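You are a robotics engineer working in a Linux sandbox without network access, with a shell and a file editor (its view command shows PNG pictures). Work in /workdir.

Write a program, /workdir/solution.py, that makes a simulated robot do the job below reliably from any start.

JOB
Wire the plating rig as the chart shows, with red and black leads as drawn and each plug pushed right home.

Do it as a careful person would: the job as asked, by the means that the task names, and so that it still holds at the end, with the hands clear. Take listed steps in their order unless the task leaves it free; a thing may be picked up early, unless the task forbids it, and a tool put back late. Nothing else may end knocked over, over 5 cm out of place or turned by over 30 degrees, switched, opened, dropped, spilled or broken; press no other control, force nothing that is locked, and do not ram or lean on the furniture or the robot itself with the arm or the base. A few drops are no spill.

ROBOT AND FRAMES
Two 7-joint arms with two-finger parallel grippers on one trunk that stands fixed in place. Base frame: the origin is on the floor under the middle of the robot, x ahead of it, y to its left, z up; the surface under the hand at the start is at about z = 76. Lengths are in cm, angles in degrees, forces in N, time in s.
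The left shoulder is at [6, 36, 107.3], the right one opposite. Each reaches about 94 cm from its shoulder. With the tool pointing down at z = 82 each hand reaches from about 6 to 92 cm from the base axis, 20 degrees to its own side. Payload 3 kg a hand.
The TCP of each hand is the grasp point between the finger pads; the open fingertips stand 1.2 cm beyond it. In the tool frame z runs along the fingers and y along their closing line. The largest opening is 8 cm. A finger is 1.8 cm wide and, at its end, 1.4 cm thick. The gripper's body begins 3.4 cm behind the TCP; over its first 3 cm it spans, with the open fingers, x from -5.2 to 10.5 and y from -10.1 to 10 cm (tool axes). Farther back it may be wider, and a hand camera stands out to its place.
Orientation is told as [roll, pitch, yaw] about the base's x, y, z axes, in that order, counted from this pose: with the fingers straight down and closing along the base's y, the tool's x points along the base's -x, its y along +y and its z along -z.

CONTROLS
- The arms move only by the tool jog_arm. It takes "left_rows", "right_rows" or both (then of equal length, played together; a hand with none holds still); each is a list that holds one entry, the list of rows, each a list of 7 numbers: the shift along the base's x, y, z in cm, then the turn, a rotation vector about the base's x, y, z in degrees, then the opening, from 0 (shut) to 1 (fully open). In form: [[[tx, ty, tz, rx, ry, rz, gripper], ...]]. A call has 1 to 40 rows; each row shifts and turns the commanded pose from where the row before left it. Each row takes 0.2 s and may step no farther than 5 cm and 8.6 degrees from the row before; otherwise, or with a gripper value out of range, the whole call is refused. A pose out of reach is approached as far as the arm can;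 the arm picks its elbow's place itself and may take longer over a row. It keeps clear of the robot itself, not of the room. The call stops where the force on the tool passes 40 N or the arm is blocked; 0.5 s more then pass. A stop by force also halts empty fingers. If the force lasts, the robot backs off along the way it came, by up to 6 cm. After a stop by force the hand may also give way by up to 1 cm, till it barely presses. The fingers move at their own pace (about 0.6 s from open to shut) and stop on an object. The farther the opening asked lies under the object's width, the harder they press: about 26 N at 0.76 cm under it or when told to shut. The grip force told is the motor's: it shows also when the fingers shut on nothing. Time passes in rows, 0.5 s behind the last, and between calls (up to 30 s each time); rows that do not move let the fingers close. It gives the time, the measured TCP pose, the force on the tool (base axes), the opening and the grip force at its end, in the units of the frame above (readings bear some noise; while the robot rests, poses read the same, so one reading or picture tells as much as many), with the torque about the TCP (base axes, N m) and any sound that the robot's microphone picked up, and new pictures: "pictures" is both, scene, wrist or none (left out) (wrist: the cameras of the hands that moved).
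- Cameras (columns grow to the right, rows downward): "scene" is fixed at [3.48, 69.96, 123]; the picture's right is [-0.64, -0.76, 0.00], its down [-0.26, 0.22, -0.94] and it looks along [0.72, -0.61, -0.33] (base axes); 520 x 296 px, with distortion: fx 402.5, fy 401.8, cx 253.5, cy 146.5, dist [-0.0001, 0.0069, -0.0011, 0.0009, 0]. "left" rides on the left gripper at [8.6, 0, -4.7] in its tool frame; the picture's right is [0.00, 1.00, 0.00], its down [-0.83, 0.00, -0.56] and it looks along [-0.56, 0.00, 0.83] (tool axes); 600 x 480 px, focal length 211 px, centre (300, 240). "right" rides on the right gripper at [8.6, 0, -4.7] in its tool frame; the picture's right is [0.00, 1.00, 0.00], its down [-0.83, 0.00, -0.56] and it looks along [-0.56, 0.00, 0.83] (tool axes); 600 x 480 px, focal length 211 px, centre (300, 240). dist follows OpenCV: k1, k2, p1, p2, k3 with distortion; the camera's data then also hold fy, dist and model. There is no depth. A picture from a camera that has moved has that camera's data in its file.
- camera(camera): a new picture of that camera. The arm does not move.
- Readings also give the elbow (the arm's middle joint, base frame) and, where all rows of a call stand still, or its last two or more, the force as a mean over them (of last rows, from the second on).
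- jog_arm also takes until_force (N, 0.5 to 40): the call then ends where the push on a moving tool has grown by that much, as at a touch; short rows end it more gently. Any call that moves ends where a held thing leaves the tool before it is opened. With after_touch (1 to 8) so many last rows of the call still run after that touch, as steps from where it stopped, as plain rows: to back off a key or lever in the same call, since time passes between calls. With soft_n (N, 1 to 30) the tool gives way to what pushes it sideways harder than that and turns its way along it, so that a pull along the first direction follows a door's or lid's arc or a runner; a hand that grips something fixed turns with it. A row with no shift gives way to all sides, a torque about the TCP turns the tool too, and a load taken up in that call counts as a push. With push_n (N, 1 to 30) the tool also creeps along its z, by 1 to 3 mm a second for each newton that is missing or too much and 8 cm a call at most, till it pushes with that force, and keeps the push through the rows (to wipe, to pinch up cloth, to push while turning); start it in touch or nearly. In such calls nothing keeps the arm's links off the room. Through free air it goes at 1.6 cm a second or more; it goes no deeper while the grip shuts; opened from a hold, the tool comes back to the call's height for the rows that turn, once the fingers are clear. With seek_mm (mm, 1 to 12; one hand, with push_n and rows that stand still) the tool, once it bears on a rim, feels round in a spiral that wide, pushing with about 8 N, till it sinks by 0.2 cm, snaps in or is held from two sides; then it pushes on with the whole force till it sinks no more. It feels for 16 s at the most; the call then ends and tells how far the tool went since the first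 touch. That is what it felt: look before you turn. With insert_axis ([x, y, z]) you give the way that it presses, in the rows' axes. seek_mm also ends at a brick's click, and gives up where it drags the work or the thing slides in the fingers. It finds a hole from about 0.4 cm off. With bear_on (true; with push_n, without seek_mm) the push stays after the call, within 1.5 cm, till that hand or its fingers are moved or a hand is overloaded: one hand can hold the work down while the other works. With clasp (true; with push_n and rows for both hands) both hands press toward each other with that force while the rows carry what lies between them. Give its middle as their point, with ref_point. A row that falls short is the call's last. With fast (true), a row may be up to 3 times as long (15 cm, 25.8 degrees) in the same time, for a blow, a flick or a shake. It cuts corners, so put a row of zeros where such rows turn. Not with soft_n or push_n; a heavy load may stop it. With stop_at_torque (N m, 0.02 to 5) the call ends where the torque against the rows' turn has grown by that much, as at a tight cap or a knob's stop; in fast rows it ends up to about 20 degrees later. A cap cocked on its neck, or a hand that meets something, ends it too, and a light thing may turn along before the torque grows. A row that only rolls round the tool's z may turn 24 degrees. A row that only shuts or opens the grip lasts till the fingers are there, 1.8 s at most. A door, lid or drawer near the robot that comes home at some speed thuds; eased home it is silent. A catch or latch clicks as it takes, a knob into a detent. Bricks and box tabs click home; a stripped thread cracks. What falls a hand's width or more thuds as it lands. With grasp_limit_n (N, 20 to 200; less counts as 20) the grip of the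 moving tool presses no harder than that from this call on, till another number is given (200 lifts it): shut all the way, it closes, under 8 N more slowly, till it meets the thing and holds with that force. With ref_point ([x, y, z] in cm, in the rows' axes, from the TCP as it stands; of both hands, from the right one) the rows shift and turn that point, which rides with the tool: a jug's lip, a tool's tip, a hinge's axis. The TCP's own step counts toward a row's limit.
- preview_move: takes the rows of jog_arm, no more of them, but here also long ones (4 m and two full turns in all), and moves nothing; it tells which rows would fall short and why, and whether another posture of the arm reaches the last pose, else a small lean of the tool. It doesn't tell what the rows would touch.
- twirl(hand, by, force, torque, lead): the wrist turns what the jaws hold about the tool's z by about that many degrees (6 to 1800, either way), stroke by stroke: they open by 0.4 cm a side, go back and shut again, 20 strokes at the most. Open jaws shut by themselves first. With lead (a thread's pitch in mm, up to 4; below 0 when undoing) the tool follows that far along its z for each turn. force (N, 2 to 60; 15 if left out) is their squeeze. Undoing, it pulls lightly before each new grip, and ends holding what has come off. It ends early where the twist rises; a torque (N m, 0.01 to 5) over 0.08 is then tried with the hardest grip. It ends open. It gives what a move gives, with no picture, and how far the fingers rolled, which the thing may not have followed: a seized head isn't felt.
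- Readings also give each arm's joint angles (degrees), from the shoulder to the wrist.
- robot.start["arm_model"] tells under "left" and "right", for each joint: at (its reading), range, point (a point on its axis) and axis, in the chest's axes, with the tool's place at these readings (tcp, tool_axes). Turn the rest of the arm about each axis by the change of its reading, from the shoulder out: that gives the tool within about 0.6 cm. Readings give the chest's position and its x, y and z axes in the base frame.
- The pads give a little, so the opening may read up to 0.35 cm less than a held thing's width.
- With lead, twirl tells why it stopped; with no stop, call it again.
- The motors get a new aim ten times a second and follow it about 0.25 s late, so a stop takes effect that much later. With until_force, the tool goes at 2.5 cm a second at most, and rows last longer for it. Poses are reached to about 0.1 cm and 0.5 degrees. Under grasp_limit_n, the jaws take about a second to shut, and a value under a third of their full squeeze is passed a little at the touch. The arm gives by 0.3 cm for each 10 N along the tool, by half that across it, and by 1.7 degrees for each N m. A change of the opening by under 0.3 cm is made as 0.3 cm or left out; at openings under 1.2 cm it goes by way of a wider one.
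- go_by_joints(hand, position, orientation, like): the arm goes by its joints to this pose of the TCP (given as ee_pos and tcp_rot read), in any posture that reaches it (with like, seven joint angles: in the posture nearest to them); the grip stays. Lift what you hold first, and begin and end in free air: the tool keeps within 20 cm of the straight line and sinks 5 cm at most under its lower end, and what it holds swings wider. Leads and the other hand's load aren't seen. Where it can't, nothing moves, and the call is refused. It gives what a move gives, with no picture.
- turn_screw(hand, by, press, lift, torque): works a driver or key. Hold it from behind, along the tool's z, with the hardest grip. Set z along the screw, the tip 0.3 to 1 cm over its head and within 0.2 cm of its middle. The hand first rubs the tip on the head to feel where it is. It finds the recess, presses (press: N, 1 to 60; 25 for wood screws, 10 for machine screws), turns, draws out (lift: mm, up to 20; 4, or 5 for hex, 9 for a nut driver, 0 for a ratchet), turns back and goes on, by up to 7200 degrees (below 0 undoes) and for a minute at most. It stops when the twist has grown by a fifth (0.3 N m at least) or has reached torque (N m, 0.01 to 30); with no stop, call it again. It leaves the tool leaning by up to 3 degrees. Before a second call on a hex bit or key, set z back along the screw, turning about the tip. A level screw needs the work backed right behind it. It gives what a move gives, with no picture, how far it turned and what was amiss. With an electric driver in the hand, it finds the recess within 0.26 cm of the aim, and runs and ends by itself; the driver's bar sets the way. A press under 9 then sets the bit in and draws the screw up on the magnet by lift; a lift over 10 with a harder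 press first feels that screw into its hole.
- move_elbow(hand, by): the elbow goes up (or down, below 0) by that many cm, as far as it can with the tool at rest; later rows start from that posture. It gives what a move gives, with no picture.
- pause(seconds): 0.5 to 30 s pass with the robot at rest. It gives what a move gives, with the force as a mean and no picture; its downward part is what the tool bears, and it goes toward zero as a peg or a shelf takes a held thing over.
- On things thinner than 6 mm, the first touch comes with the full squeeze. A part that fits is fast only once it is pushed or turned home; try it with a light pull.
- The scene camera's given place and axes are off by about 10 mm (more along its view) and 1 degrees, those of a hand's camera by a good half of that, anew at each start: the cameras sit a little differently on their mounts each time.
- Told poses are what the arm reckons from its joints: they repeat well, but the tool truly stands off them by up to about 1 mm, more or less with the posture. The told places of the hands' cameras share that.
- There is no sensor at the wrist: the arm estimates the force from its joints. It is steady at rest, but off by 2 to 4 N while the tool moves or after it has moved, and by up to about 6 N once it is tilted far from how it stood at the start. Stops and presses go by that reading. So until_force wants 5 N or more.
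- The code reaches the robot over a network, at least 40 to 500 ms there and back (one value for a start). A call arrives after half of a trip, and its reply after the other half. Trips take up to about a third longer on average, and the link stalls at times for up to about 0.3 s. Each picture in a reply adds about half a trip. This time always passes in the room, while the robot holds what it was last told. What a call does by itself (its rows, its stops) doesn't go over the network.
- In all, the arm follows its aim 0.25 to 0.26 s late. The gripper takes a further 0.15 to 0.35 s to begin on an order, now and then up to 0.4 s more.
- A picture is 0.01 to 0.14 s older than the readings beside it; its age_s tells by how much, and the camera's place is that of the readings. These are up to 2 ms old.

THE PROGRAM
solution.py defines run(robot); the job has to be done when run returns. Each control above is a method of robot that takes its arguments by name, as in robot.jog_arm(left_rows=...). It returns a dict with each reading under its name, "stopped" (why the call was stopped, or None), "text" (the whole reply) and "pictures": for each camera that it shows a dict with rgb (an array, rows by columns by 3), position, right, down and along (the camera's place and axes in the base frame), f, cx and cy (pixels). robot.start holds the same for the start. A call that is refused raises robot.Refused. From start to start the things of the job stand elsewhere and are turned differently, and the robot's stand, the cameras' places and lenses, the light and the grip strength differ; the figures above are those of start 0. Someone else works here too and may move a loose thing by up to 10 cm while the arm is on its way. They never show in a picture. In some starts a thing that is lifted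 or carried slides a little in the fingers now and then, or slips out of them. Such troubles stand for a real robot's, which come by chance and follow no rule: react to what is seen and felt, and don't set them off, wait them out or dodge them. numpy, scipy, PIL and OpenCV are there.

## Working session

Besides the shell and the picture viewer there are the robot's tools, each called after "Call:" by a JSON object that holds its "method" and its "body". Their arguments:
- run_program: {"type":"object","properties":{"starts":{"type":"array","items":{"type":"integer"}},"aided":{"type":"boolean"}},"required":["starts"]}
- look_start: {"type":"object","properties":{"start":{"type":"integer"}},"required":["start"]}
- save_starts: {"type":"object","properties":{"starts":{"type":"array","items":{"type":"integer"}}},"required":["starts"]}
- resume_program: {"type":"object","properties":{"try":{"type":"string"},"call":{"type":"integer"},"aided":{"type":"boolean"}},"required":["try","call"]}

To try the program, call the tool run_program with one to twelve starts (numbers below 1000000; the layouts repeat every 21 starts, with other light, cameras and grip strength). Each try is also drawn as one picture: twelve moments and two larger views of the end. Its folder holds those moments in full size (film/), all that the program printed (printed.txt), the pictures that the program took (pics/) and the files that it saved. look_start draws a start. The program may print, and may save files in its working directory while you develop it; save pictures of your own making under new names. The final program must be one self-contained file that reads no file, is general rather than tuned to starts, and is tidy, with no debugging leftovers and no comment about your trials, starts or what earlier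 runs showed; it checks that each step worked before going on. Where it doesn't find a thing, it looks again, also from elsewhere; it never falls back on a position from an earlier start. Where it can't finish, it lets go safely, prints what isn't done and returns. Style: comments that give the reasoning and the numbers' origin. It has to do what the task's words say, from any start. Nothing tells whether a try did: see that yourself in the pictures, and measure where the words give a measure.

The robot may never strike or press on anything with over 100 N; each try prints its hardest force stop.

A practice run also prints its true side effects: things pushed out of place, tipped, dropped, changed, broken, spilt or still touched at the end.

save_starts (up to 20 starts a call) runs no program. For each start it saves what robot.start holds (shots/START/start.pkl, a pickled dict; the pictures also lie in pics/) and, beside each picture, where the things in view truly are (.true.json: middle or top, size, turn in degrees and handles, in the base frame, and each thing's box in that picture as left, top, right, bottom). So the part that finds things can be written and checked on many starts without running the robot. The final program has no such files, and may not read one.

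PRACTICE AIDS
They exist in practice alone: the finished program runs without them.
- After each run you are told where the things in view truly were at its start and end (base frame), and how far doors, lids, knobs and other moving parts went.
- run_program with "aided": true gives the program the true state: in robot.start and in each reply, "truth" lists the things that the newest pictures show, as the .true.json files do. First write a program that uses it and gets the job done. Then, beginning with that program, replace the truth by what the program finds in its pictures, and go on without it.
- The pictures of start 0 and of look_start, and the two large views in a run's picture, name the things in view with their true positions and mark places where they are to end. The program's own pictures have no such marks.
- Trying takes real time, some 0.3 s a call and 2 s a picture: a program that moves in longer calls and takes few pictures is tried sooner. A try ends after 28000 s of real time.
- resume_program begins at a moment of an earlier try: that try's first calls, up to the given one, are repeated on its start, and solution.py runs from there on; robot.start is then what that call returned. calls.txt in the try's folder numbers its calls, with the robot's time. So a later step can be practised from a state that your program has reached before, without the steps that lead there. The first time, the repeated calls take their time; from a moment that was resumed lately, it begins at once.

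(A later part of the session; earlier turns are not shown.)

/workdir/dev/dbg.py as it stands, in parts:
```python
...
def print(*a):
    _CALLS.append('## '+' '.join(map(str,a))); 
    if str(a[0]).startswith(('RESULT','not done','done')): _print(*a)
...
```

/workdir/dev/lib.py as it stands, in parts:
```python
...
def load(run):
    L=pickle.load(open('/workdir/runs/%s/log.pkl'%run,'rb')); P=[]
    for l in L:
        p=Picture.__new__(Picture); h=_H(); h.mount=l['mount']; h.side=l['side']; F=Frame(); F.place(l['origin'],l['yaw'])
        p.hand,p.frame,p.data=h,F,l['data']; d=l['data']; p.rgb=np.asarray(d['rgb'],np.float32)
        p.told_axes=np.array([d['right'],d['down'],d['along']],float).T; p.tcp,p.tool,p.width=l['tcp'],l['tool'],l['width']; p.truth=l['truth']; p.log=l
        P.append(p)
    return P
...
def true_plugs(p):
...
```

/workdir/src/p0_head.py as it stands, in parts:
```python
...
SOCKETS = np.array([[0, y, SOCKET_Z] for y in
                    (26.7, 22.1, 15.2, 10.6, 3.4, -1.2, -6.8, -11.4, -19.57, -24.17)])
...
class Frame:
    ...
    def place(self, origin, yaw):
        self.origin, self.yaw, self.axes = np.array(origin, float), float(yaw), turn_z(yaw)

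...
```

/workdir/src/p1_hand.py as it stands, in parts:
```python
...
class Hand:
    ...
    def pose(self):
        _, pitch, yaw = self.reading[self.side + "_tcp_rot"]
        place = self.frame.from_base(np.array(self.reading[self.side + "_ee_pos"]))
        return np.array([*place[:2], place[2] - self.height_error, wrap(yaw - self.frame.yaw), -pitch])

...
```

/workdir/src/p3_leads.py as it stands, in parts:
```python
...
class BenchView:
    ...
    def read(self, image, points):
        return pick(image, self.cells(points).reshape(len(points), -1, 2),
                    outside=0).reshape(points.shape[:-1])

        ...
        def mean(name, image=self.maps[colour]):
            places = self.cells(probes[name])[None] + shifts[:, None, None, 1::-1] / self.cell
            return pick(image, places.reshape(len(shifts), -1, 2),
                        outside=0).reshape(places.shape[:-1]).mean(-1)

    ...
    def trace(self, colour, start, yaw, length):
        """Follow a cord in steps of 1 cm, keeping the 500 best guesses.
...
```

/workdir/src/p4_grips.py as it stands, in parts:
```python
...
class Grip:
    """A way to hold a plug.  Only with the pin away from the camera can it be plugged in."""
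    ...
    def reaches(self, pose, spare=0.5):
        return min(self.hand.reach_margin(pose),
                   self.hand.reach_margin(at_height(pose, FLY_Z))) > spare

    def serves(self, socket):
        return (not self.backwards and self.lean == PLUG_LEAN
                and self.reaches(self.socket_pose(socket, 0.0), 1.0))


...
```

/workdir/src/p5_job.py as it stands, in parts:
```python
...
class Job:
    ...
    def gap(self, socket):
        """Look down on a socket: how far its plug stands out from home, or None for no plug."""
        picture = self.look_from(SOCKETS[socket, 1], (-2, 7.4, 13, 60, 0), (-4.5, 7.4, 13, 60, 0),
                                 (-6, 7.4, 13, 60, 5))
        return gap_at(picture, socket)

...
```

View /workdir/dev/a.png

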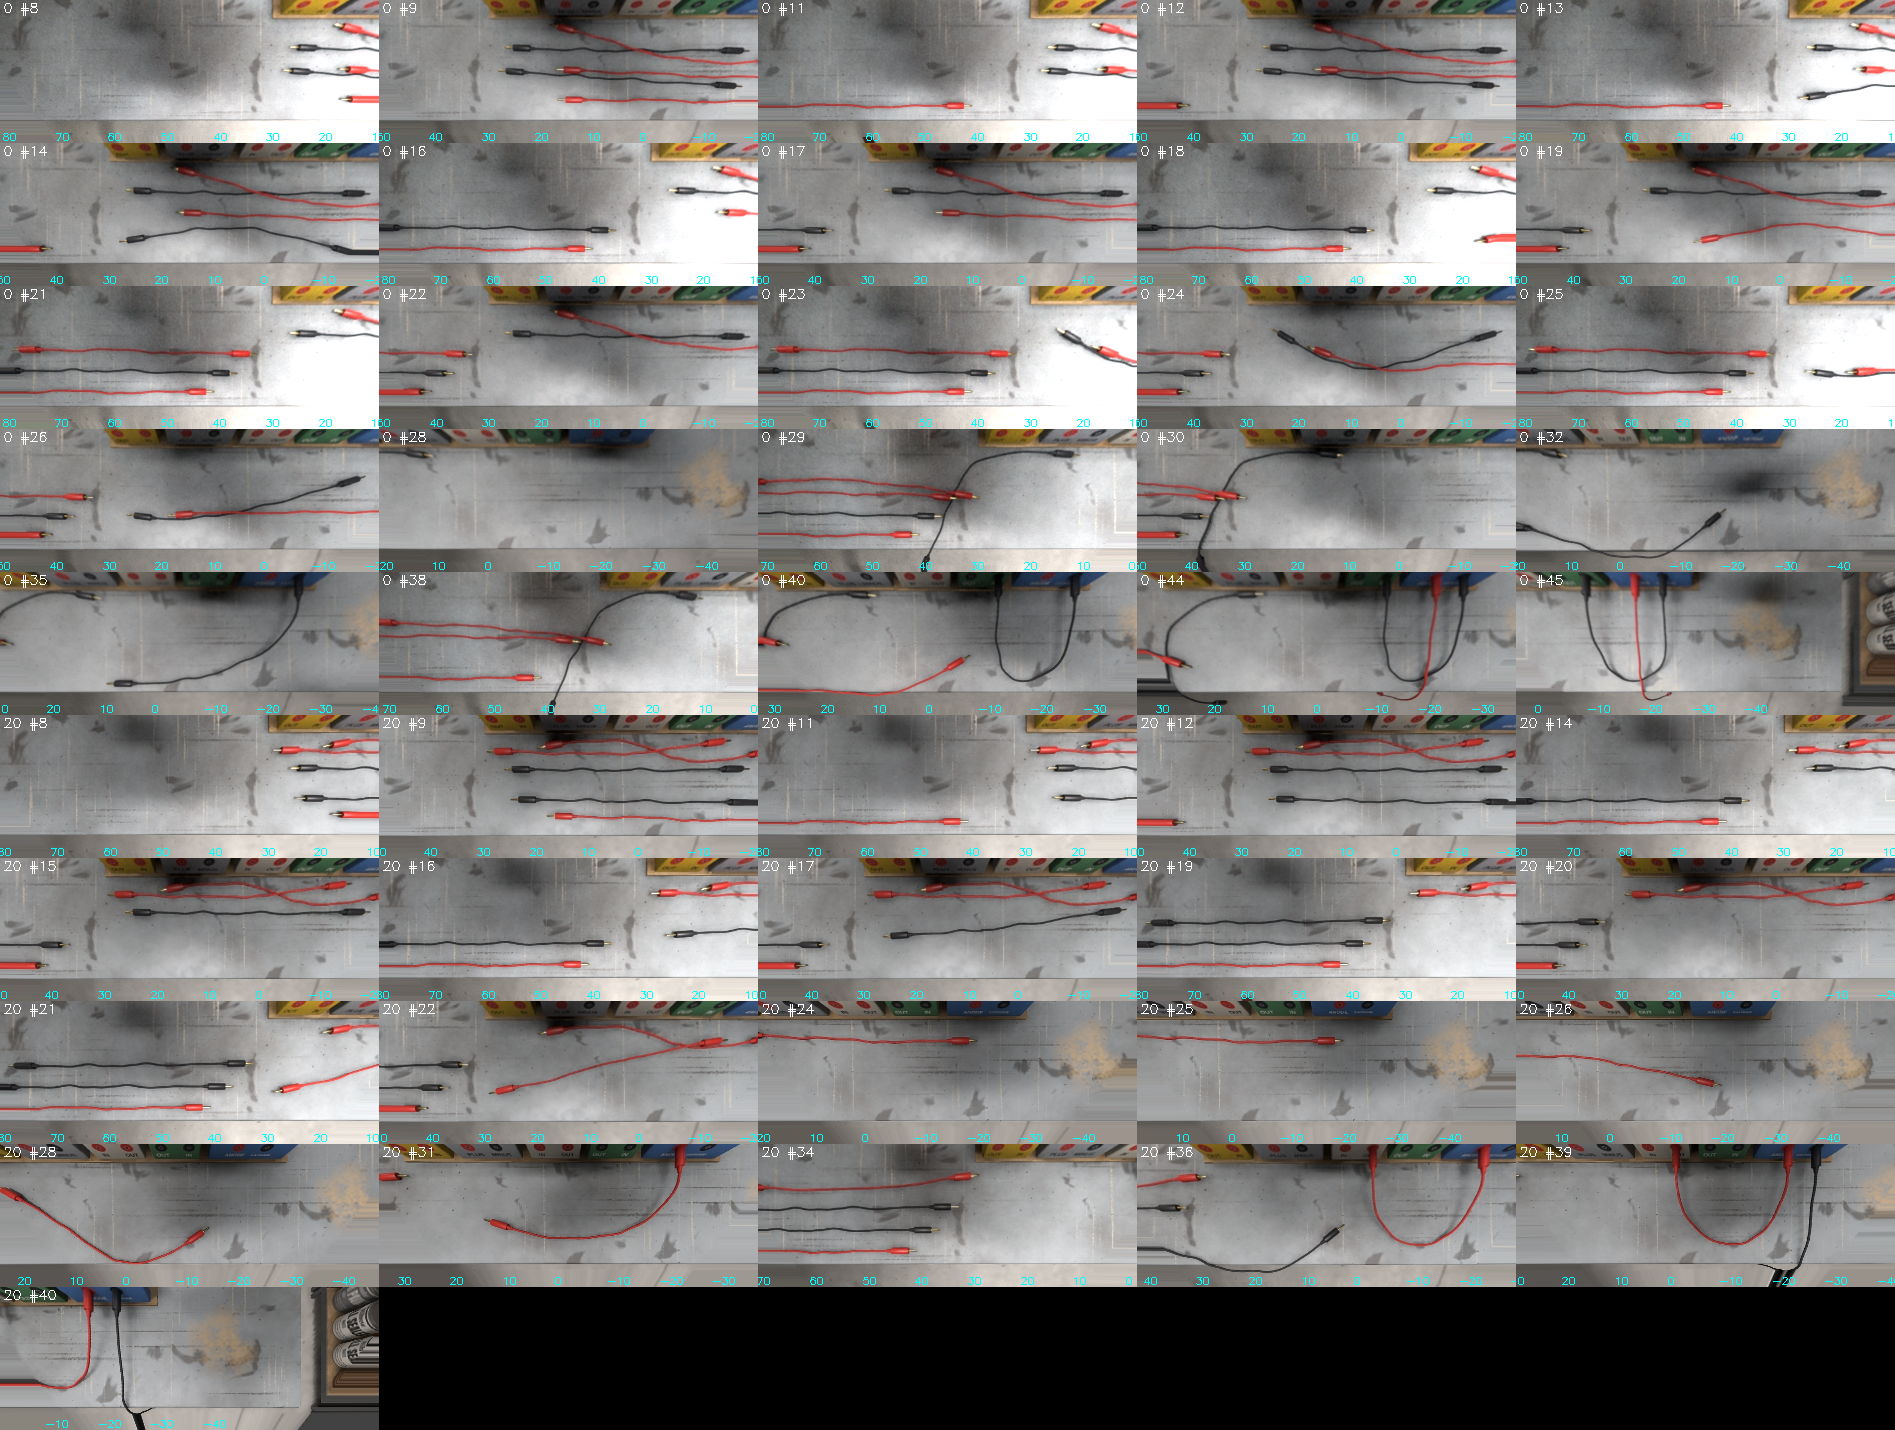

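```bash
cd /workdir; grep '^##' runs/009_start2/trace.txt | grep -v heads| cut -c3-110 | sed -n 9,26p; cat > dev/reach.py <<'E'
exec(open('/workdir/dev/lib.py').read())
class R: pass
for i in (4,6,0,3,8):
    r=R(); r.start=pickle.load(open('shots/%d/start.pkl'%i,'rb')); j=Job(r)
    y0={4:-7,6:-2,0:3,3:8,8:3}[i]; j.frame.place([74 if i==8 else 79,y0,76],0)
    print('y0',y0,'serves L',[k for k in range(10) if Grip(j.left,False,22.).serves(k)],'R',[k for k in range(10) if Grip(j.right,False,22.).serves(k)])
    for h in j.hands:
        g=Grip(h,False,22.); out=[]
        for yaw in (-90,-80,-70,-60,60,70,80,90):
            ys=[y for y in range(-45,90) if g.reaches(g.pose([-12,y,.65],yaw))]
            out.append('%d:%s'%(yaw,(ys[0],ys[-1]) if ys else None))
        print('  ',h.side,*out)
E
python3 dev/reach.py
```

```text
 handing over the red plug at (-12.5, -26.1) -102 right [-14.2 -12.3   1.3 130.    0. ]
 taking the red plug at (-14.1, -12.9) -52 right to 8
 touch at 1.49
 seek to 0.51
 pushed to 0.06
 gap 8 -0.04
 TANK ANODE is plugged
 raking the red plug at (-9.2, 11.8)
 taking the red plug at (-13.8, 11.9) 84 right to 5
 touch at 1.55
 seek to 0.46
 pushed to -0.02
 gap 5 -0.16
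 AMMETER OUT is plugged
 raking the black plug at (-12.9, 39.4)
 raking the black plug at (-16.6, 39.2)
 raking the black plug at (-6.4, 31.9)
 raking the black plug at (-13.1, 31.4)
y0 -7 serves L [0, 1, 2, 3, 4, 5] R [2, 3, 4, 5, 6, 7, 8, 9]
   left -90:(-15, 85) -80:(-17, 87) -70:(-18, 89) -60:(-18, 89) 60:(-5, 89) 70:(-2, 89) 80:(14, 89) 90:(27, 89)
   right -90:(-45, -13) -80:(-45, 0) -70:(-45, 16) -60:(-45, 19) 60:(-45, 32) 70:(-45, 32) 80:(-45, 31) 90:(-45, 29)
y0 -2 serves L [0, 1, 2, 3, 4, 5, 6] R [3, 4, 5, 6, 7, 8, 9]
   left -90:(-20, 80) -80:(-22, 82) -70:(-23, 84) -60:(-23, 86) 60:(-10, 89) 70:(-7, 89) 80:(9, 89) 90:(22, 89)
   right -90:(-45, -18) -80:(-45, -5) -70:(-45, 11) -60:(-45, 14) 60:(-45, 27) 70:(-45, 27) 80:(-45, 26) 90:(-45, 24)
y0 3 serves L [0, 1, 2, 3, 4, 5, 6, 7] R [4, 5, 6, 7, 8, 9]
   left -90:(-25, 75) -80:(-27, 77) -70:(-28, 79) -60:(-28, 81) 60:(-15, 89) 70:(-12, 89) 80:(4, 89) 90:(17, 89)
   right -90:(-45, -23) -80:(-45, -10) -70:(-45, 6) -60:(-45, 9) 60:(-45, 22) 70:(-45, 22) 80:(-45, 21) 90:(-45, 19)
y0 8 serves L [0, 1, 2, 3, 4, 5, 6, 7] R [5, 6, 7, 8, 9]
   left -90:(-30, 70) -80:(-32, 72) -70:(-33, 74) -60:(-33, 76) 60:(-20, 89) 70:(-17, 89) 80:(-1, 88) 90:(12, 86)
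   right -90:(-45, -28) -80:(-45, -15) -70:(-45, 1) -60:(-45, 4) 60:(-45, 17) 70:(-45, 17) 80:(-45, 16) 90:(-45, 14)
y0 3 serves L [0, 1, 2, 3, 4, 5, 6, 7, 8] R [3, 4, 5, 6, 7, 8, 9]
   left -90:(-31, 80) -80:(-32, 82) -70:(-33, 83) -60:(-33, 85) 60:(-19, 89) 70:(-7, 89) 80:(8, 89) 90:(20, 89)
   right -90:(-45, -26) -80:(-45, -14) -70:(-45, 1) -60:(-45, 13) 60:(-45, 27) 70:(-45, 27) 80:(-45, 26) 90:(-45, 25)
```

```bash
cd /workdir; cat > dev/ins.py <<'E'
import re,sys,glob,numpy as np
R=[]
for pat in sys.argv[2:]:
  for f in sorted(glob.glob('/workdir/runs/%s*/trace.txt'%pat)):
    L=open(f).read().split('\n')
    pose=lambda l:np.array(eval(re.search(r'-> (\[.*?\])',l).group(1)))
    for i,l in enumerate(L):
        if l.startswith('## touch at'):
            j=next((j for j in range(i,min(i+8,len(L))) if L[j].startswith('## pushed')),None)
            if j is None: print(f[14:27],'no push',l); continue
            a,b=pose(L[i-2]),pose(L[j-1]); gap=next((x for x in L[j:j+12] if x.startswith('## gap')),'')
            ih=[re.search(r'inhand ([-\d. ]*)',x) for x in (L[i-2],L[j-1])]; ih=[m.group(1) if m else '' for m in ih]
            R.append([*(b-a)[1:3],float(l.split()[-1]),float(L[j].split()[-1])])
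            if sys.argv[1]=='v': print(f[14:26],L[i-1][:5],'touch',l.split()[-1],'push',L[j].split()[-1],'dy dz',np.round((b-a)[1:3],2),ih,gap[3:])
R=np.array(R); print(len(R),'mean',R.mean(0).round(2),'sd',R.std(0).round(2),'seek share',(R[:,2]>1).mean().round(2))
E
python3 dev/ins.py v 009; python3 - <<'E'
exec(open('/workdir/dev/lib.py').read())
for run in ('009_start0','009_start2','009_start20'):
    P=load(run); S={}
    for p in P[20:]:
        for c,m,y in true_plugs(p):
            if m[2]>3.3 and m[0]>-1.6: S[int(np.abs(SOCKETS[:,1]-m[1]).argmin())]=m
    print(run,P[-1].frame.origin.round(2),{k:(S[k]-SOCKETS[k]).round(2).tolist() for k in S})
E
```

```text
009_start0/t right touch 0.5 push -0.07 dy dz [ 0.06 -0.01] ['1.06 -0.10 -0.90', '1.06 -0.05 -0.89'] gap 9 -0.04
009_start0/t right touch 1.47 push 0.01 dy dz [ 0.15 -0.02] ['1.20 -0.09 -0.92', '1.14 -0.03 -0.90'] gap 7 -0.08
009_start0/t right touch 0.48 push 0.45 dy dz [ 0.17 -0.04] ['1.11 -0.09 -0.94', '1.08 -0.05 -0.90'] gap 8 0.52
009_start2/t right touch 1.49 push 0.06 dy dz [-0.05  0.04] ['1.13 0.01 -1.09', '1.12 -0.02 -1.03'] gap 8 -0.04
009_start2/t right touch 1.55 push -0.02 dy dz [-0.16  0.17] ['1.07 -0.02 -0.97', '1.11 0.02 -0.94'] gap 5 -0.16
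009_start20/ right touch 1.39 push -0.13 dy dz [0.08 0.03] ['0.92 -0.01 -1.17', '0.95 0.01 -1.20'] gap 8 0.04
009_start20/ right touch 1.26 push -0.02 dy dz [0.16 0.15] ['1.17 -0.01 -1.04', '1.14 0.02 -1.09'] gap 5 -0.08
009_start20/ right touch 1.18 push 0.04 dy dz [ 0.07 -0.02] ['1.08 0.03 -1.03', '1.09 0.06 -1.01'] gap 9 0.08
8 mean [0.06 0.04 1.16 0.04] sd [0.11 0.08 0.41 0.16] seek share 0.75
009_start0 [78.98  3.02 76.05] {9: [-1.27, 0.05, 0.03], 7: [-1.27, 0.08, 0.03], 8: [-1.27, 0.05, 0.03]}
009_start2 [78.97  3.2  76.17] {8: [-1.34, -0.12, -0.09], 5: [-1.27, -0.09, -0.09]}
009_start20 [78.93 -7.04 76.17] {8: [-1.32, 0.11, -0.09], 5: [-1.24, 0.14, -0.09], 9: [-1.35, 0.11, -0.09]}
```

```bash
cd /workdir; ls; ls src dev; wc -l src/*; cat dev/mk.sh; cat src/p0_head.py src/p1_hand.py
```

```text
dev
pics
runs
shots
solution.py
src
start0
dev:
a.png
all.py
b.png
ba0.py
base.py
c.png
cu.py
dbg.py
e1.py
e2.py
e3.py
e4.py
face.py
feat.pkl
feat.py
feat2.py
ins.py
lay.py
lib.py
map0.py
mk.sh
mont.py
plugtest0.py
reach.py
res.py
rigtest.py
sv.py
sv2.py
sv3.py
top.py
x0.pkl

src:
p0_head.py
p1_hand.py
p2_rig.py
p3_leads.py
p4_grips.py
p5_job.py
   88 src/p0_head.py
  179 src/p1_hand.py
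   78 src/p2_rig.py
  233 src/p3_leads.py
   76 src/p4_grips.py
  471 src/p5_job.py
 1125 total
#!/bin/bash
cd /workdir; cat src/p*.py $@ > solution.py; python3 -m py_compile solution.py && rm -rf __pycache__
"""Wire the plating rig with five banana leads, as its chart shows.

Plan
  1. Find the rig, and use its ten sockets as a target to calibrate both hand cameras.
  2. Pull the leads out of the strip in front of the rig into lanes on the free bench to its
     left.  The hand is 20 cm wide, so leads close to the rig are first raked away from it.
  3. Make the connections from right to left, fetching one lead at a time.  In this order no
     finished loop of cord comes to lie on a plug that is still to be picked up.
  4. Look at every plug after letting go of it, and at all ten again at the end.

Lengths are in cm, angles in degrees, forces in N.  Unless told otherwise, places are in the
rig's frame: origin on the bench under the middle of the instruments' fronts, x into the
sockets, y to the left, z up.  A hand's pose is (x, y, z, yaw, lean): the fingers point down,
lean forward by `lean`, and `yaw` is the way in which a plug held between them points.
"""
import cv2
import numpy as np
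from scipy.optimize import least_squares
from scipy.spatial.transform import Rotation

# The rig.  Its sizes were triangulated from hand-camera pictures.
SOCKET_NAMES = ["SWITCH BOX OUT", "SWITCH BOX IN", "POWER SUPPLY PLUS", "POWER SUPPLY MINUS",
                "AMMETER IN", "AMMETER OUT", "RHEOSTAT OUT", "RHEOSTAT IN",
                "TANK ANODE", "TANK CATHODE"]
SOCKET_COLOURS = ["red", "red", "red", "black", "red", "red", "black", "black", "red", "black"]
SOCKET_Z = 3.72
SOCKETS = np.array([[0, y, SOCKET_Z] for y in
                    (26.7, 22.1, 15.2, 10.6, 3.4, -1.2, -6.8, -11.4, -19.57, -24.17)])
RING_RADIUS = 0.9
RIG_HALF_LENGTH = 30.0
BENCH_EDGE = -20.0
# What the hand must keep off, as (x from, y from, y to, top): the board, the five instruments,
# the toggle switch, the rheostat's knob, the tank's rods, and the chart and clutter behind.
OBSTACLES = [(-0.4, -30.0, 30.0, 0.7),
             (0.0, 20.2, 28.5, 6.8), (0.0, 7.2, 18.6, 8.8), (0.0, -3.2, 5.5, 9.8),
             (0.0, -13.1, -4.9, 6.8), (0.0, -28.6, -14.7, 6.8),
             (2.0, 22.0, 27.0, 9.5), (1.8, -11.5, -6.5, 9.0), (0.9, -28.6, -14.7, 10.2),
             (9.5, -200.0, 200.0, 30.0)]

# A plug, along its axis from its middle: strain relief, body, brass pin.
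PLUG_TAIL, BODY_REAR, BODY_FRONT, PIN_TIP = -2.9, -1.9, 1.3, 2.9
PLUG_RADIUS, CORD_RADIUS, CORD_LENGTH = 0.65, 0.22, 35.0

FULL_OPENING = 8.0
TOOL_DOWN = np.diag([-1.0, 1.0, -1.0])     # the tool's axes at zero roll, pitch and yaw


class Trouble(Exception):
    """A step did not work; the caller may look again and retry."""


def turn_z(angle):
    return Rotation.from_euler("z", angle, degrees=True).as_matrix()


def tool_axes(yaw, lean):
    return Rotation.from_euler("yz", [-lean, yaw], degrees=True).as_matrix() @ TOOL_DOWN


def heading(yaw):
    """Level unit vector(s) for yaw angle(s)."""
    yaw = np.radians(yaw)
    return np.stack([np.cos(yaw), np.sin(yaw), np.zeros_like(yaw)], -1)


def wrap(angle):
    return (angle + 180.0) % 360.0 - 180.0


def unit(v):
    return v / np.linalg.norm(v, axis=-1, keepdims=True)


class Frame:
    """Where the rig stands in the robot's base frame."""

    def __init__(self):
        self.place(np.zeros(3), 0.0)

    def place(self, origin, yaw):
        self.origin, self.yaw, self.axes = np.array(origin, float), float(yaw), turn_z(yaw)

    def to_base(self, points):
        return points @ self.axes.T + self.origin

    def from_base(self, points):
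        return (points - self.origin) @ self.axes


# --------------------------------------------------------------------------------------------
# Hands and their pictures

class Hand:
    """One arm with its gripper and camera, moved in the rig's frame."""

    # From the arm model: shoulder to wrist with the arm stretched, the wrist's offset from the
    # last joint's axis, and how far the TCP lies along that axis.
    STRETCH, WRIST_OFFSET, TOOL_LENGTH = 71.9, 8.8, 20.7

    def __init__(self, robot, side, frame):
        self.robot, self.side, self.frame = robot, side, frame
        self.sign = 1 if side == "left" else -1
        model = robot.start["arm_model"][side]
        self.shoulder = (np.array(robot.start["chest position"])
                         + np.array(model["point"][0]) @ np.array(robot.start["chest axes"]))
        self.roll_range = model["range"][6]
        self.reading = robot.start
        self.opening = self.width
        # The camera's true seat: shift (cm) and turn (rad) in its own axes, focal length ratio.
        self.mount = np.zeros(7)
        self.height_error = 0.0     # what the arm reckons too high, as felt on the bench

    @property
    def width(self):
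        return self.reading[self.side + "_grip_width"]

    @property
    def pose(self):
        _, pitch, yaw = self.reading[self.side + "_tcp_rot"]
        place = self.frame.from_base(np.array(self.reading[self.side + "_ee_pos"]))
        return np.array([*place[:2], place[2] - self.height_error, wrap(yaw - self.frame.yaw), -pitch])

    @property
    def axes(self):
        """The tool's measured axes (columns), with what little roll it has."""
        turn = Rotation.from_euler("xyz", self.reading[self.side + "_tcp_rot"], degrees=True)
        return self.frame.axes.T @ turn.as_matrix() @ TOOL_DOWN

    def reach_margin(self, pose):
        """Spare reach at a pose in cm; 10 degrees to the wrist's stop count as 1 cm."""
        axes = self.frame.axes @ tool_axes(*pose[3:])
        hub = self.frame.to_base(np.array(pose[:3])) - self.TOOL_LENGTH * axes[:, 2]
        back = self.shoulder - hub
        across = unit(back - (back @ axes[:, 2]) * axes[:, 2])
        stretch = np.linalg.norm(back - self.WRIST_OFFSET * across)
        roll = self.sign * np.degrees(np.arctan2(across @ axes[:, 1], across @ axes[:, 0]))
        return min(self.STRETCH - stretch, (self.roll_range[1] - roll) / 10,
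                   (roll - self.roll_range[0]) / 10)

    def move(self, *poses, opening=None, step=4.5, turn=8.0, touch=None):
        """Go through the poses in straight lines, `step` cm or `turn` degrees a row.

        With `touch` (N) the move ends where it meets that force, and True is returned then.
        Any other stop raises Trouble.
        """
        if opening is not None:
            self.opening = opening
        last, axes, rows = self.pose, self.axes, []
        for goal in np.array(poses, float):
            way = goal - last
            count = max(np.linalg.norm(way[:3]) / step, np.linalg.norm(way[3:]) / turn, 1)
            count = int(np.ceil(count))
            for i in range(1, count + 1):
                next_axes = tool_axes(*(last + way * i / count)[3:])
                spin = Rotation.from_matrix(next_axes @ axes.T).as_rotvec(degrees=True)
                rows.append([*(self.frame.axes @ way[:3] / count), *(self.frame.axes @ spin)])
                axes = next_axes
            last = goal
        for first in range(0, len(rows), 40):
            stopped = self._jog(rows[first:first + 40], **({"until_force": touch} if touch else {}))
            if stopped and touch:
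                return True
            if stopped:
                raise Trouble(f"the {self.side} hand {stopped}")
        if np.linalg.norm(self.pose[:3] - last[:3]) > 1.0:
            raise Trouble(f"the {self.side} hand fell short of its goal")
        return False

    def shift(self, x=0.0, y=0.0, z=0.0, **options):
        return self.move(self.pose + [x, y, z, 0, 0], **options)

    def grip(self, opening):
        """Set the fingers and give them time; returns the width that they stop at."""
        self.opening = opening
        self._jog([[0.0] * 6] * 3)
        return self.width

    def seek(self, radius_mm, force):
        """Feel round for a hole while pushing along the rig's x."""
        self._jog([[0.0] * 6] * 3, seek_mm=radius_mm, push_n=force,
                  insert_axis=[*map(float, self.frame.axes[:, 0])])

    def _jog(self, rows, **options):
        opening = float(np.clip(self.opening / FULL_OPENING, 0, 1))
        options[self.side + "_rows"] = [[[*map(float, row), opening] for row in rows]]
        try:
            self.reading = self.robot.jog_arm(pictures="none", **options)
        except self.robot.Refused as refusal:
            raise Trouble(f"a move was refused: {refusal}")
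        return self.reading["stopped"]

    def look(self):
        return Picture(self, self.robot.camera(camera=self.side)["pictures"][self.side])


class Picture:
    """A hand camera's picture, which can be sampled at places in the rig's frame."""

    def __init__(self, hand, data):
        self.hand, self.frame, self.data = hand, hand.frame, data
        self.rgb = np.asarray(data["rgb"], np.float32)
        self.told_axes = np.array([data["right"], data["down"], data["along"]], float).T
        self.tcp = self.frame.to_base(hand.pose[:3])
        self.tool, self.width = self.frame.axes @ hand.axes, hand.width

    def camera(self):
        """The camera's place and axes in the base frame, corrected for its true seat."""
        mount = self.hand.mount
        return (np.array(self.data["position"]) + self.told_axes @ mount[:3],
                self.told_axes @ Rotation.from_rotvec(mount[3:6]).as_matrix())

    @property
    def eye(self):
        return self.frame.from_base(self.camera()[0])

    def project_base(self, points):
        place, axes = self.camera()
        seen = (points - place) @ axes
        scale = self.data["f"] * (1 + self.hand.mount[6]) / np.maximum(seen[..., 2:], 1e-3)
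        return seen[..., :2] * scale + [self.data["cx"], self.data["cy"]]

    def project(self, points):
        return self.project_base(self.frame.to_base(points))

    def unhidden(self):
        """1 where the picture shows the room, 0 where it shows the hand itself."""
        mask = np.ones(self.rgb.shape[:2], np.float32)
        half = self.width / 2
        # Each finger's outline with 2 mm to spare, and the underside of the hand's body.
        parts = [[(x, side * (half + y), z) for x in (-1.2, 1.2)
                  for y, z in ((-0.2, 1.4), (1.7, 1.4), (-0.2, -3.6), (3.0, -3.6))]
                 for side in (-1, 1)]
        parts.append([(x, y, z) for x in (2.6,) for y in (-12, 12) for z in (-3.2, -7.0)])
        for corners in parts:
            pixels = self.project_base(np.array(corners) @ self.tool.T + self.tcp)
            cv2.fillConvexPoly(mask, cv2.convexHull(np.int32(np.round(pixels))), 0)
        return mask

    def sample(self, points):
        """Colours at a 2-D array of places, and whether each of them is in view."""
        pixels = self.project(points)
        return pick(self.rgb, pixels), pick(self.unhidden(), pixels, outside=0) > 0.99


def pick(image, pixels, outside=None):
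    """Interpolate an image at a 2-D array of (column, row) places."""
    pixels = np.clip(pixels, -1e4, 1e4).astype(np.float32)
    border = cv2.BORDER_REPLICATE if outside is None else cv2.BORDER_CONSTANT
    return cv2.remap(image, pixels, None, cv2.INTER_LINEAR, borderMode=border,
                     borderValue=outside or 0)


def redness(rgb):
    """About 0.6 on the red plastic in any light, and 0 or less on grey, yellow, green or blue."""
    return (rgb[..., 0] - rgb[..., 1:].max(-1)) / (rgb.max(-1) + 12)


def peak(scores, within=True):
    """Where a 2-D array is largest, to a fraction of a cell; None if that is no true summit."""
    row, column = np.unravel_index(np.where(within, scores, -np.inf).argmax(), scores.shape)
    if not (0 < row < scores.shape[0] - 1 and 0 < column < scores.shape[1] - 1):
        return None
    lines = scores[row - 1:row + 2, column], scores[row, column - 1:column + 2]
    if np.max(lines) > scores[row, column]:
        return None
    return np.array([row, column]) + [(a - c) / (2 * (a - 2 * b + c) - 1e-9) for a, b, c in lines]
```

```bash
cd /workdir; cat src/p2_rig.py src/p3_leads.py
```

```text
# --------------------------------------------------------------------------------------------
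# Finding the rig and calibrating the cameras on it

def find_rig(pictures, bench_height):
    """The rig's rough origin and yaw from its yellow, green and blue boxes, or None."""
    boxes = [OBSTACLES[1], OBSTACLES[4], OBSTACLES[5]]
    xs, ys, yaws = np.arange(45.0, 100.0), np.arange(-45.0, 45.0), np.arange(-30.0, 31.0, 2.0)
    origins = np.stack(np.meshgrid(xs, ys, [bench_height], indexing="ij"), -1).reshape(-1, 1, 3)
    scores = np.zeros((len(boxes), len(yaws), len(origins)))
    for picture in pictures:
        red, green, blue = np.moveaxis(cv2.GaussianBlur(picture.rgb, (0, 0), 1.5), -1, 0)
        tints = [np.minimum(red, green) - blue, green - np.maximum(red, blue),
                 np.minimum(blue - green, green - red)]
        for k, (tint, full, (_, right, left, _)) in enumerate(zip(tints, (0.5, 0.2, 0.22), boxes)):
            paint = np.clip(2 * tint / (picture.rgb.max(-1) + 12) / full - 1, 0, 1)
            along = np.linspace(right + 1, left - 1, 5)
            # The colour must fill the box's front, and must not go on over the bench before it.
            front = [(0, y, z) for y in along for z in (1.3, 2.4, 5.2)]
            around = [(-0.5, y, 0) for y in along] + [(0, right - 1, 1), (0, left + 1, 1)]
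            for j, yaw in enumerate(yaws):
                points = origins + np.array(front + around) @ turn_z(yaw).T
                found = pick(paint, picture.project_base(points), outside=0)
                score = found[:, :len(front)].mean(1) - found[:, len(front):].mean(1)
                scores[k, j] = np.maximum(scores[k, j], score)
    total = scores.mean(0)
    j, i = np.unravel_index(total.argmax(), total.shape)
    return (origins[i, 0], yaws[j]) if total[j, i] > 0.45 else None


def find_sockets(picture, search):
    """{socket: pixel} for the empty sockets that a picture shows within `search` cm of their places."""
    cell = 0.1
    half, slack = round(1.3 / cell), round(search / cell)
    steps = np.arange(-half - slack, half + slack + 1) * cell
    grid = np.stack(np.meshgrid([0.0], steps, steps, indexing="ij"), -1)[0]
    radius = np.linalg.norm(grid[slack:-slack, slack:-slack], axis=-1)
    # The bright metal bush takes up the ring's inner third.
    ring = ((radius < RING_RADIUS) & (radius > 0.3)) + 0.4 * (radius <= 0.3)
    ring = cv2.GaussianBlur(ring.astype(np.float32), (0, 0), 1.2)
    matches = []
    for socket, colour in zip(SOCKETS, SOCKET_COLOURS):
        rgb, visible = picture.sample(socket + grid)
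        image = redness(rgb) if colour == "red" else -rgb.mean(-1)
        match = cv2.matchTemplate(image, ring, cv2.TM_CCOEFF_NORMED)
        match[cv2.blur(np.float32(visible), ring.shape)[half:-half, half:-half] < 0.999] = 0
        matches.append(np.maximum(match, 0))
    # The rings must agree on their shift, which keeps any one from taking its neighbour's place.
    agreed = sum(cv2.dilate(match, np.ones((9, 9))) ** 4 + match ** 4 for match in matches)
    apart = np.indices(agreed.shape).T - np.unravel_index(agreed.argmax(), agreed.shape)
    near = np.linalg.norm(apart, axis=-1).T < 1.3 / cell
    found = {}
    for k, match in enumerate(matches):
        best = peak(match, near)
        if best is not None and match[near].max() > 0.78:
            found[k] = picture.project(SOCKETS[k] + [0, *(best - slack) * cell])
    return found


def adjust(frame, hands, sightings):
    """Fit the rig's place and the cameras' seats to (picture, {socket: pixel}) sightings.

    Returns the median miss in pixels.  The priors are the told uncertainty of the mounts.
    """
    prior = np.tile([0.6] * 3 + [np.radians(0.6)] * 3 + [0.005], len(hands))

    def misses(values):
        frame.place(values[:3], values[3])
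        for hand, mount in zip(hands, values[4:].reshape(-1, 7)):
            hand.mount = mount
        pixels = [picture.project(SOCKETS[list(found)]) - list(found.values())
                  for picture, found in sightings if found]
        return np.concatenate([np.concatenate(pixels).ravel(), values[4:] / prior])

    start = np.concatenate([frame.origin, [frame.yaw]] + [hand.mount for hand in hands])
    fit = least_squares(misses, start, loss="soft_l1", x_scale=np.r_[np.ones(4), prior])
    return np.median(np.abs(misses(fit.x)[:-len(prior)]))


# --------------------------------------------------------------------------------------------
# Seeing loose leads

PLUG_SCORE = 0.82


class Plug:
    """A plug that lies on the bench: its colour, middle, and the way its pin points."""

    def __init__(self, colour, middle, yaw, score):
        self.colour, self.middle, self.yaw, self.score = colour, middle, wrap(yaw), score
        self.view = None        # the BenchView that shows it

    def at(self, along):
        return self.middle + along * heading(self.yaw)

    def __str__(self):
        return f"{self.colour} plug at ({self.middle[0]:.1f}, {self.middle[1]:.1f})"


def plug_probes(middle, yaws, eye):
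    """Named groups of points in and around plugs' outlines as seen from `eye`, for each yaw."""
    axis = heading(yaws)[:, None]
    view = unit(middle - eye)
    side = unit(np.cross(axis, view))
    # Seen at a slant, the body's round end faces reach out along its axis by this much.
    bulge = PLUG_RADIUS * np.abs(axis @ view)[..., None] / np.sqrt(1 - (axis @ view) ** 2)[..., None]

    def points(alongs, asides, stretch=0.0):
        along, aside = (g.reshape(1, -1, 1) for g in np.meshgrid(alongs, asides))
        return middle + (along + stretch * bulge) * axis + aside * side

    inner, outer = (-0.42, 0.0, 0.42), 0.95
    return {"rear": points((-1.65, -1.2, -0.7), inner), "front": points((0.0, 0.55, 1.05), inner),
            "left": points(np.linspace(-1.6, 1.0, 6), (outer,)),
            "right": points(np.linspace(-1.6, 1.0, 6), (-outer,)),
            "ahead": points((1.6, 2.0), (-0.5, 0.5), 0.65),
            "behind": points((-2.2, -2.6), (-0.62, 0.62), -0.3),
            "cord": points((-2.3, -2.8, -3.4, -4.0), (0.0,)),
            "pin": points((1.9, 2.2, 2.5), (0.0,), 0.3),
            "beyond": points((3.5, 4.0, 4.5), (0.0,))}


class BenchView:
    """A picture laid flat on the bench, as maps of red plastic, black plastic and brass."""

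    HEIGHT = 0.4                # between a cord's axis and a plug's

    def __init__(self, picture, bounds, cell):
        self.eye, self.cell = picture.eye, cell
        (x0, x1), (y0, y1) = bounds
        self.corner = np.array([x0, y0])
        grid = np.stack(np.meshgrid(np.arange(x0, x1, cell), np.arange(y0, y1, cell),
                                    [self.HEIGHT], indexing="ij"), -1)[:, :, 0]
        rgb, visible = picture.sample(grid)
        rig = [(x, y, z) for x in (-0.4, 8.0) for y in (-30, 30) for z in (0.0, 10.2)]
        behind_rig = np.zeros(picture.rgb.shape[:2], np.float32)
        outline = np.clip(picture.project(np.array(rig)), -3e4, 3e4)
        cv2.fillConvexPoly(behind_rig, cv2.convexHull(np.int32(outline)), 1)
        hidden = (pick(behind_rig, picture.project(grid)) > 0) & (grid[..., 0] > -0.6)
        self.visible = np.float32(visible & ~hidden & (grid[..., 0] > BENCH_EDGE))
        # The bare bench is grey, which takes out the camera's colour cast.
        bare = rgb[self.visible > 0]
        cast = np.median(bare / (bare.mean(-1, keepdims=True) + 1), 0) if len(bare) else 1.0
        rgb = self.rgb = cv2.GaussianBlur(np.float32(rgb / cast), (0, 0), 0.08 / cell)
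        red = np.clip((redness(rgb) - 0.08) / 0.36, 0, 1)
        # Black is judged against the bench close by, so that broad shadows drop out.
        value = rgb.max(-1)
        disc = cv2.getStructuringElement(cv2.MORPH_ELLIPSE, (int(3.0 / cell) | 1,) * 2)
        bench = cv2.morphologyEx(cv2.GaussianBlur(value * self.visible, (0, 0), 0.2 / cell),
                                 cv2.MORPH_CLOSE, disc)
        black = np.clip((0.85 - value / (bench + 1)) / 0.38, 0, 1) * (1 - red)
        brass = np.clip((np.minimum(rgb[..., 0], rgb[..., 1]) - rgb[..., 2]) / (value + 12) / 0.2, 0, 1)
        self.maps = {"red": red * self.visible, "black": black * self.visible,
                     "brass": brass * self.visible}

    def cells(self, points):
        """The map's (column, row) at which places in space appear."""
        flat = self.eye + (points - self.eye) * ((self.HEIGHT - self.eye[2])
                                                 / (points[..., 2:] - self.eye[2]))
        return ((flat[..., :2] - self.corner) / self.cell)[..., ::-1]

    def read(self, image, points):
        return pick(image, self.cells(points).reshape(len(points), -1, 2),
                    outside=0).reshape(points.shape[:-1])

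    def fit_plug(self, colour, middle, yaws, reach, spacing):
        """The best-fitting plug within `reach` of a place."""
        steps = np.arange(-reach, reach + 1e-6, spacing)
        shifts = np.stack(np.meshgrid(steps, steps, [0.0]), -1).reshape(-1, 3)
        probes = plug_probes(middle, yaws, self.eye)

        def mean(name, image=self.maps[colour]):
            places = self.cells(probes[name])[None] + shifts[:, None, None, 1::-1] / self.cell
            return pick(image, places.reshape(len(shifts), -1, 2),
                        outside=0).reshape(places.shape[:-1]).mean(-1)

        # A thick body that ends where it should, with a brass pin ahead and a cord behind.  A
        # plug scores 0.9 to 1.6; stains and cords that lie side by side stay under that.
        rear, front = mean("rear"), mean("front")
        score = (0.4 * np.minimum(rear, front) + 0.2 * rear + 0.4 * front + 0.1 * mean("cord")
                 - 0.15 * (mean("left") + mean("right") + mean("beyond")) - 0.5 * mean("ahead")
                 - 0.25 * (mean("behind") + mean("pin")) + 0.5 * mean("pin", self.maps["brass"]))
        i, j = np.unravel_index(score.argmax(), score.shape)
        return Plug(colour, middle + shifts[i], yaws[j], score[i, j])

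    def refine(self, plug):
        return self.fit_plug(plug.colour, plug.middle, plug.yaw + np.arange(-12.0, 13.0, 2.0),
                             0.48, 0.06)

    def plugs(self, filled):
        """Every loose plug in view; `filled` are the sockets that hold one already."""
        found = []
        for colour in ("red", "black"):
            thick = cv2.GaussianBlur(self.maps[colour], (0, 0), 0.5 / self.cell)
            block = round(1.5 / self.cell)
            near = cv2.dilate(thick, np.ones((block, block)))[::block, ::block]
            for index in np.argwhere(near > 0.5):
                place = np.array([*(self.corner + index * block * self.cell), PLUG_RADIUS])
                plug = self.fit_plug(colour, place, np.arange(0.0, 360.0, 10.0), 0.75, 0.25)
                if plug.score > 0.55:
                    found.append(self.refine(plug))
        for socket in filled:
            seated = self.cells(SOCKETS[socket] + [[-1.0, 0, 0], [-3.0, 0, 0]])
            found = [plug for plug in found if self.cell * np.linalg.norm(
                seated - self.cells(plug.middle), axis=1).min() > 1.8]
        for plug in found:
            plug.view = self
        return distinct([plug for plug in found if plug.score > PLUG_SCORE and self.read(
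            self.visible, np.array([[plug.at(BODY_REAR), plug.at(1.8)]])).min() > 0.5])

    def clutter(self, place, yaw, alongs, asides):
        """0 to 1: how much of a cord or plug lies on a patch of the bench."""
        along, aside = (g[..., None] for g in np.meshgrid(alongs, asides))
        points = np.array([*place[:2], 0.3]) + along * heading(yaw) + aside * heading(yaw + 90)
        # Stains on the bench reach about half way to black.
        found = np.maximum(self.read(self.maps["red"], points) * 2 - 0.4,
                           self.read(self.maps["black"], points) * 2.5 - 1.0)
        return np.sort(np.clip(found, 0, 1), axis=None)[-len(alongs):].mean()

    def trace(self, colour, start, yaw, length):
        """Follow a cord in steps of 1 cm, keeping the 500 best guesses.

        Yields, after each step, the guesses' paths, headings and costs.  A step over bare
        bench costs 1, one out of sight 0.6, and sharp bends cost extra.
        """
        turns = np.array([-20.0, -11.0, -5.0, 0.0, 5.0, 11.0, 20.0])
        image = self.maps[colour] + 0.4 * (1 - self.visible)
        paths, yaws, costs = np.array([[start]]), np.array([yaw]), np.zeros(1)
        for _ in range(length):
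            yaws = (yaws[:, None] + turns).ravel()
            parents = np.repeat(np.arange(len(paths)), len(turns))
            ends = paths[parents, -1] + heading(yaws)
            seen = self.read(image, np.stack([ends, ends - 0.5 * heading(yaws)], 1)).mean(1)
            costs = (costs[:, None] + 0.4 * (turns / 20) ** 2).ravel() + 1 - seen
            order = costs.argsort()
            states = np.round(np.c_[ends[order, :2] / 0.25, yaws[order] / 8])
            best = order[np.sort(np.unique(states, axis=0, return_index=True)[1])[:500]]
            paths = np.concatenate([paths[parents[best]], ends[best, None]], 1)
            yaws, costs = yaws[best], costs[best]
            yield paths, yaws, costs

    def cord(self, plug, length):
        """Points 1 cm apart along a loose plug's cord, from the plug's tail on."""
        start = np.array([*plug.at(PLUG_TAIL)[:2], CORD_RADIUS])
        *_, (paths, _, _) = self.trace(plug.colour, start, plug.yaw + 180, length)
        return paths[0]

    def covered(self, plug):
        """How many cm of a plug's cord have a lead of the other colour lying on top."""
        cord = self.cord(plug, 28)
        points = cord[:-1] + np.linspace(0, 0.8, 5)[:, None, None] * np.diff(cord, axis=0)
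        own, other = (self.read(self.maps[colour], points) for colour in
                      (("red", "black") if plug.colour == "red" else ("black", "red")))
        return 0.2 * np.sum(other > own + 0.2)

    def other_end(self, socket, plugs):
        """Which of the loose plugs hangs on the cord that comes out of a socket, or None."""
        tail = SOCKETS[socket] + [PLUG_TAIL - BODY_FRONT, 0, 0]
        start = np.array([*(self.corner + self.cells(tail)[::-1] * self.cell), self.HEIGHT])
        colour = SOCKET_COLOURS[socket]
        best, best_cost = None, 0.85
        steps = self.trace(colour, start, 180.0, round(CORD_LENGTH) + 6)
        for length, (paths, yaws, costs) in enumerate(steps, 1):
            for plug in (plug for plug in plugs if plug.colour == colour):
                miss = np.linalg.norm((paths[:, -1] - plug.at(PLUG_TAIL))[:, :2], axis=1)
                cost = (costs + 2 * miss + np.abs(wrap(yaws - plug.yaw)) / 15).min()
                # The cord's raised end looks up to 4 cm longer or shorter than it is.
                cost = cost / length + 0.05 * max(abs(length - CORD_LENGTH) - 4, 0)
                if cost < best_cost:
                    best, best_cost = plug, cost
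        return best


def distinct(plugs):
    """Keep the best fit of each plug that was found more than once."""
    kept = []
    for plug in sorted(plugs, key=lambda plug: -plug.score):
        def same(other):
            apart = other.at(-0.3) - plug.at(-0.3)
            along = abs(apart @ heading(other.yaw))
            return (along < 3.0 and apart @ apart - along ** 2 < 0.9 ** 2
                    or np.linalg.norm(other.at(2.2) - plug.at(2.2)) < 0.9)
        if not any(same(other) for other in kept):
            kept.append(plug)
    return kept



def gap_at(picture, socket):
    """How far the plug in a socket stands out from home, or None if the socket holds none.

    The measure is the rear edge of the plug's body, seen from above against the bench.
    """
    cell = 0.04
    along = np.arange(-6.0, -1.2, cell)
    view = unit(SOCKETS[socket] + [-3.2, 0, 0] - picture.eye)
    side = unit(np.cross([1.0, 0, 0], view))
    # At a slant the outline ends at the far rim of the body's end face.
    depth = 0.45 * np.sign(view[0]) * unit(view * [0, 1, 1])
    asides = np.array([-1.15, -0.45, 0.0, 0.45, 1.15])[:, None, None]
    points = SOCKETS[socket] + depth + along[:, None] * [1, 0, 0] + asides * side
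    rgb, _ = picture.sample(points)
    shade = 2 * redness(rgb) if SOCKET_COLOURS[socket] == "red" else -np.log(rgb.mean(-1) + 8)
    body = cv2.GaussianBlur(shade[[1, 3]].mean(0)[None], (0, 0), 0.08 / cell)[0]
    near, far = round(0.2 / cell), round(0.8 / cell)
    steps = body[2 * near:] - body[:-2 * near]
    edge = near + steps[:-far].argmax()
    inside = shade[:, edge + near:edge + near + far].mean(1)
    if inside[1:4].mean() - inside[[0, 4]].mean() < 0.3:
        return None
    return BODY_REAR - BODY_FRONT - along[edge]
```

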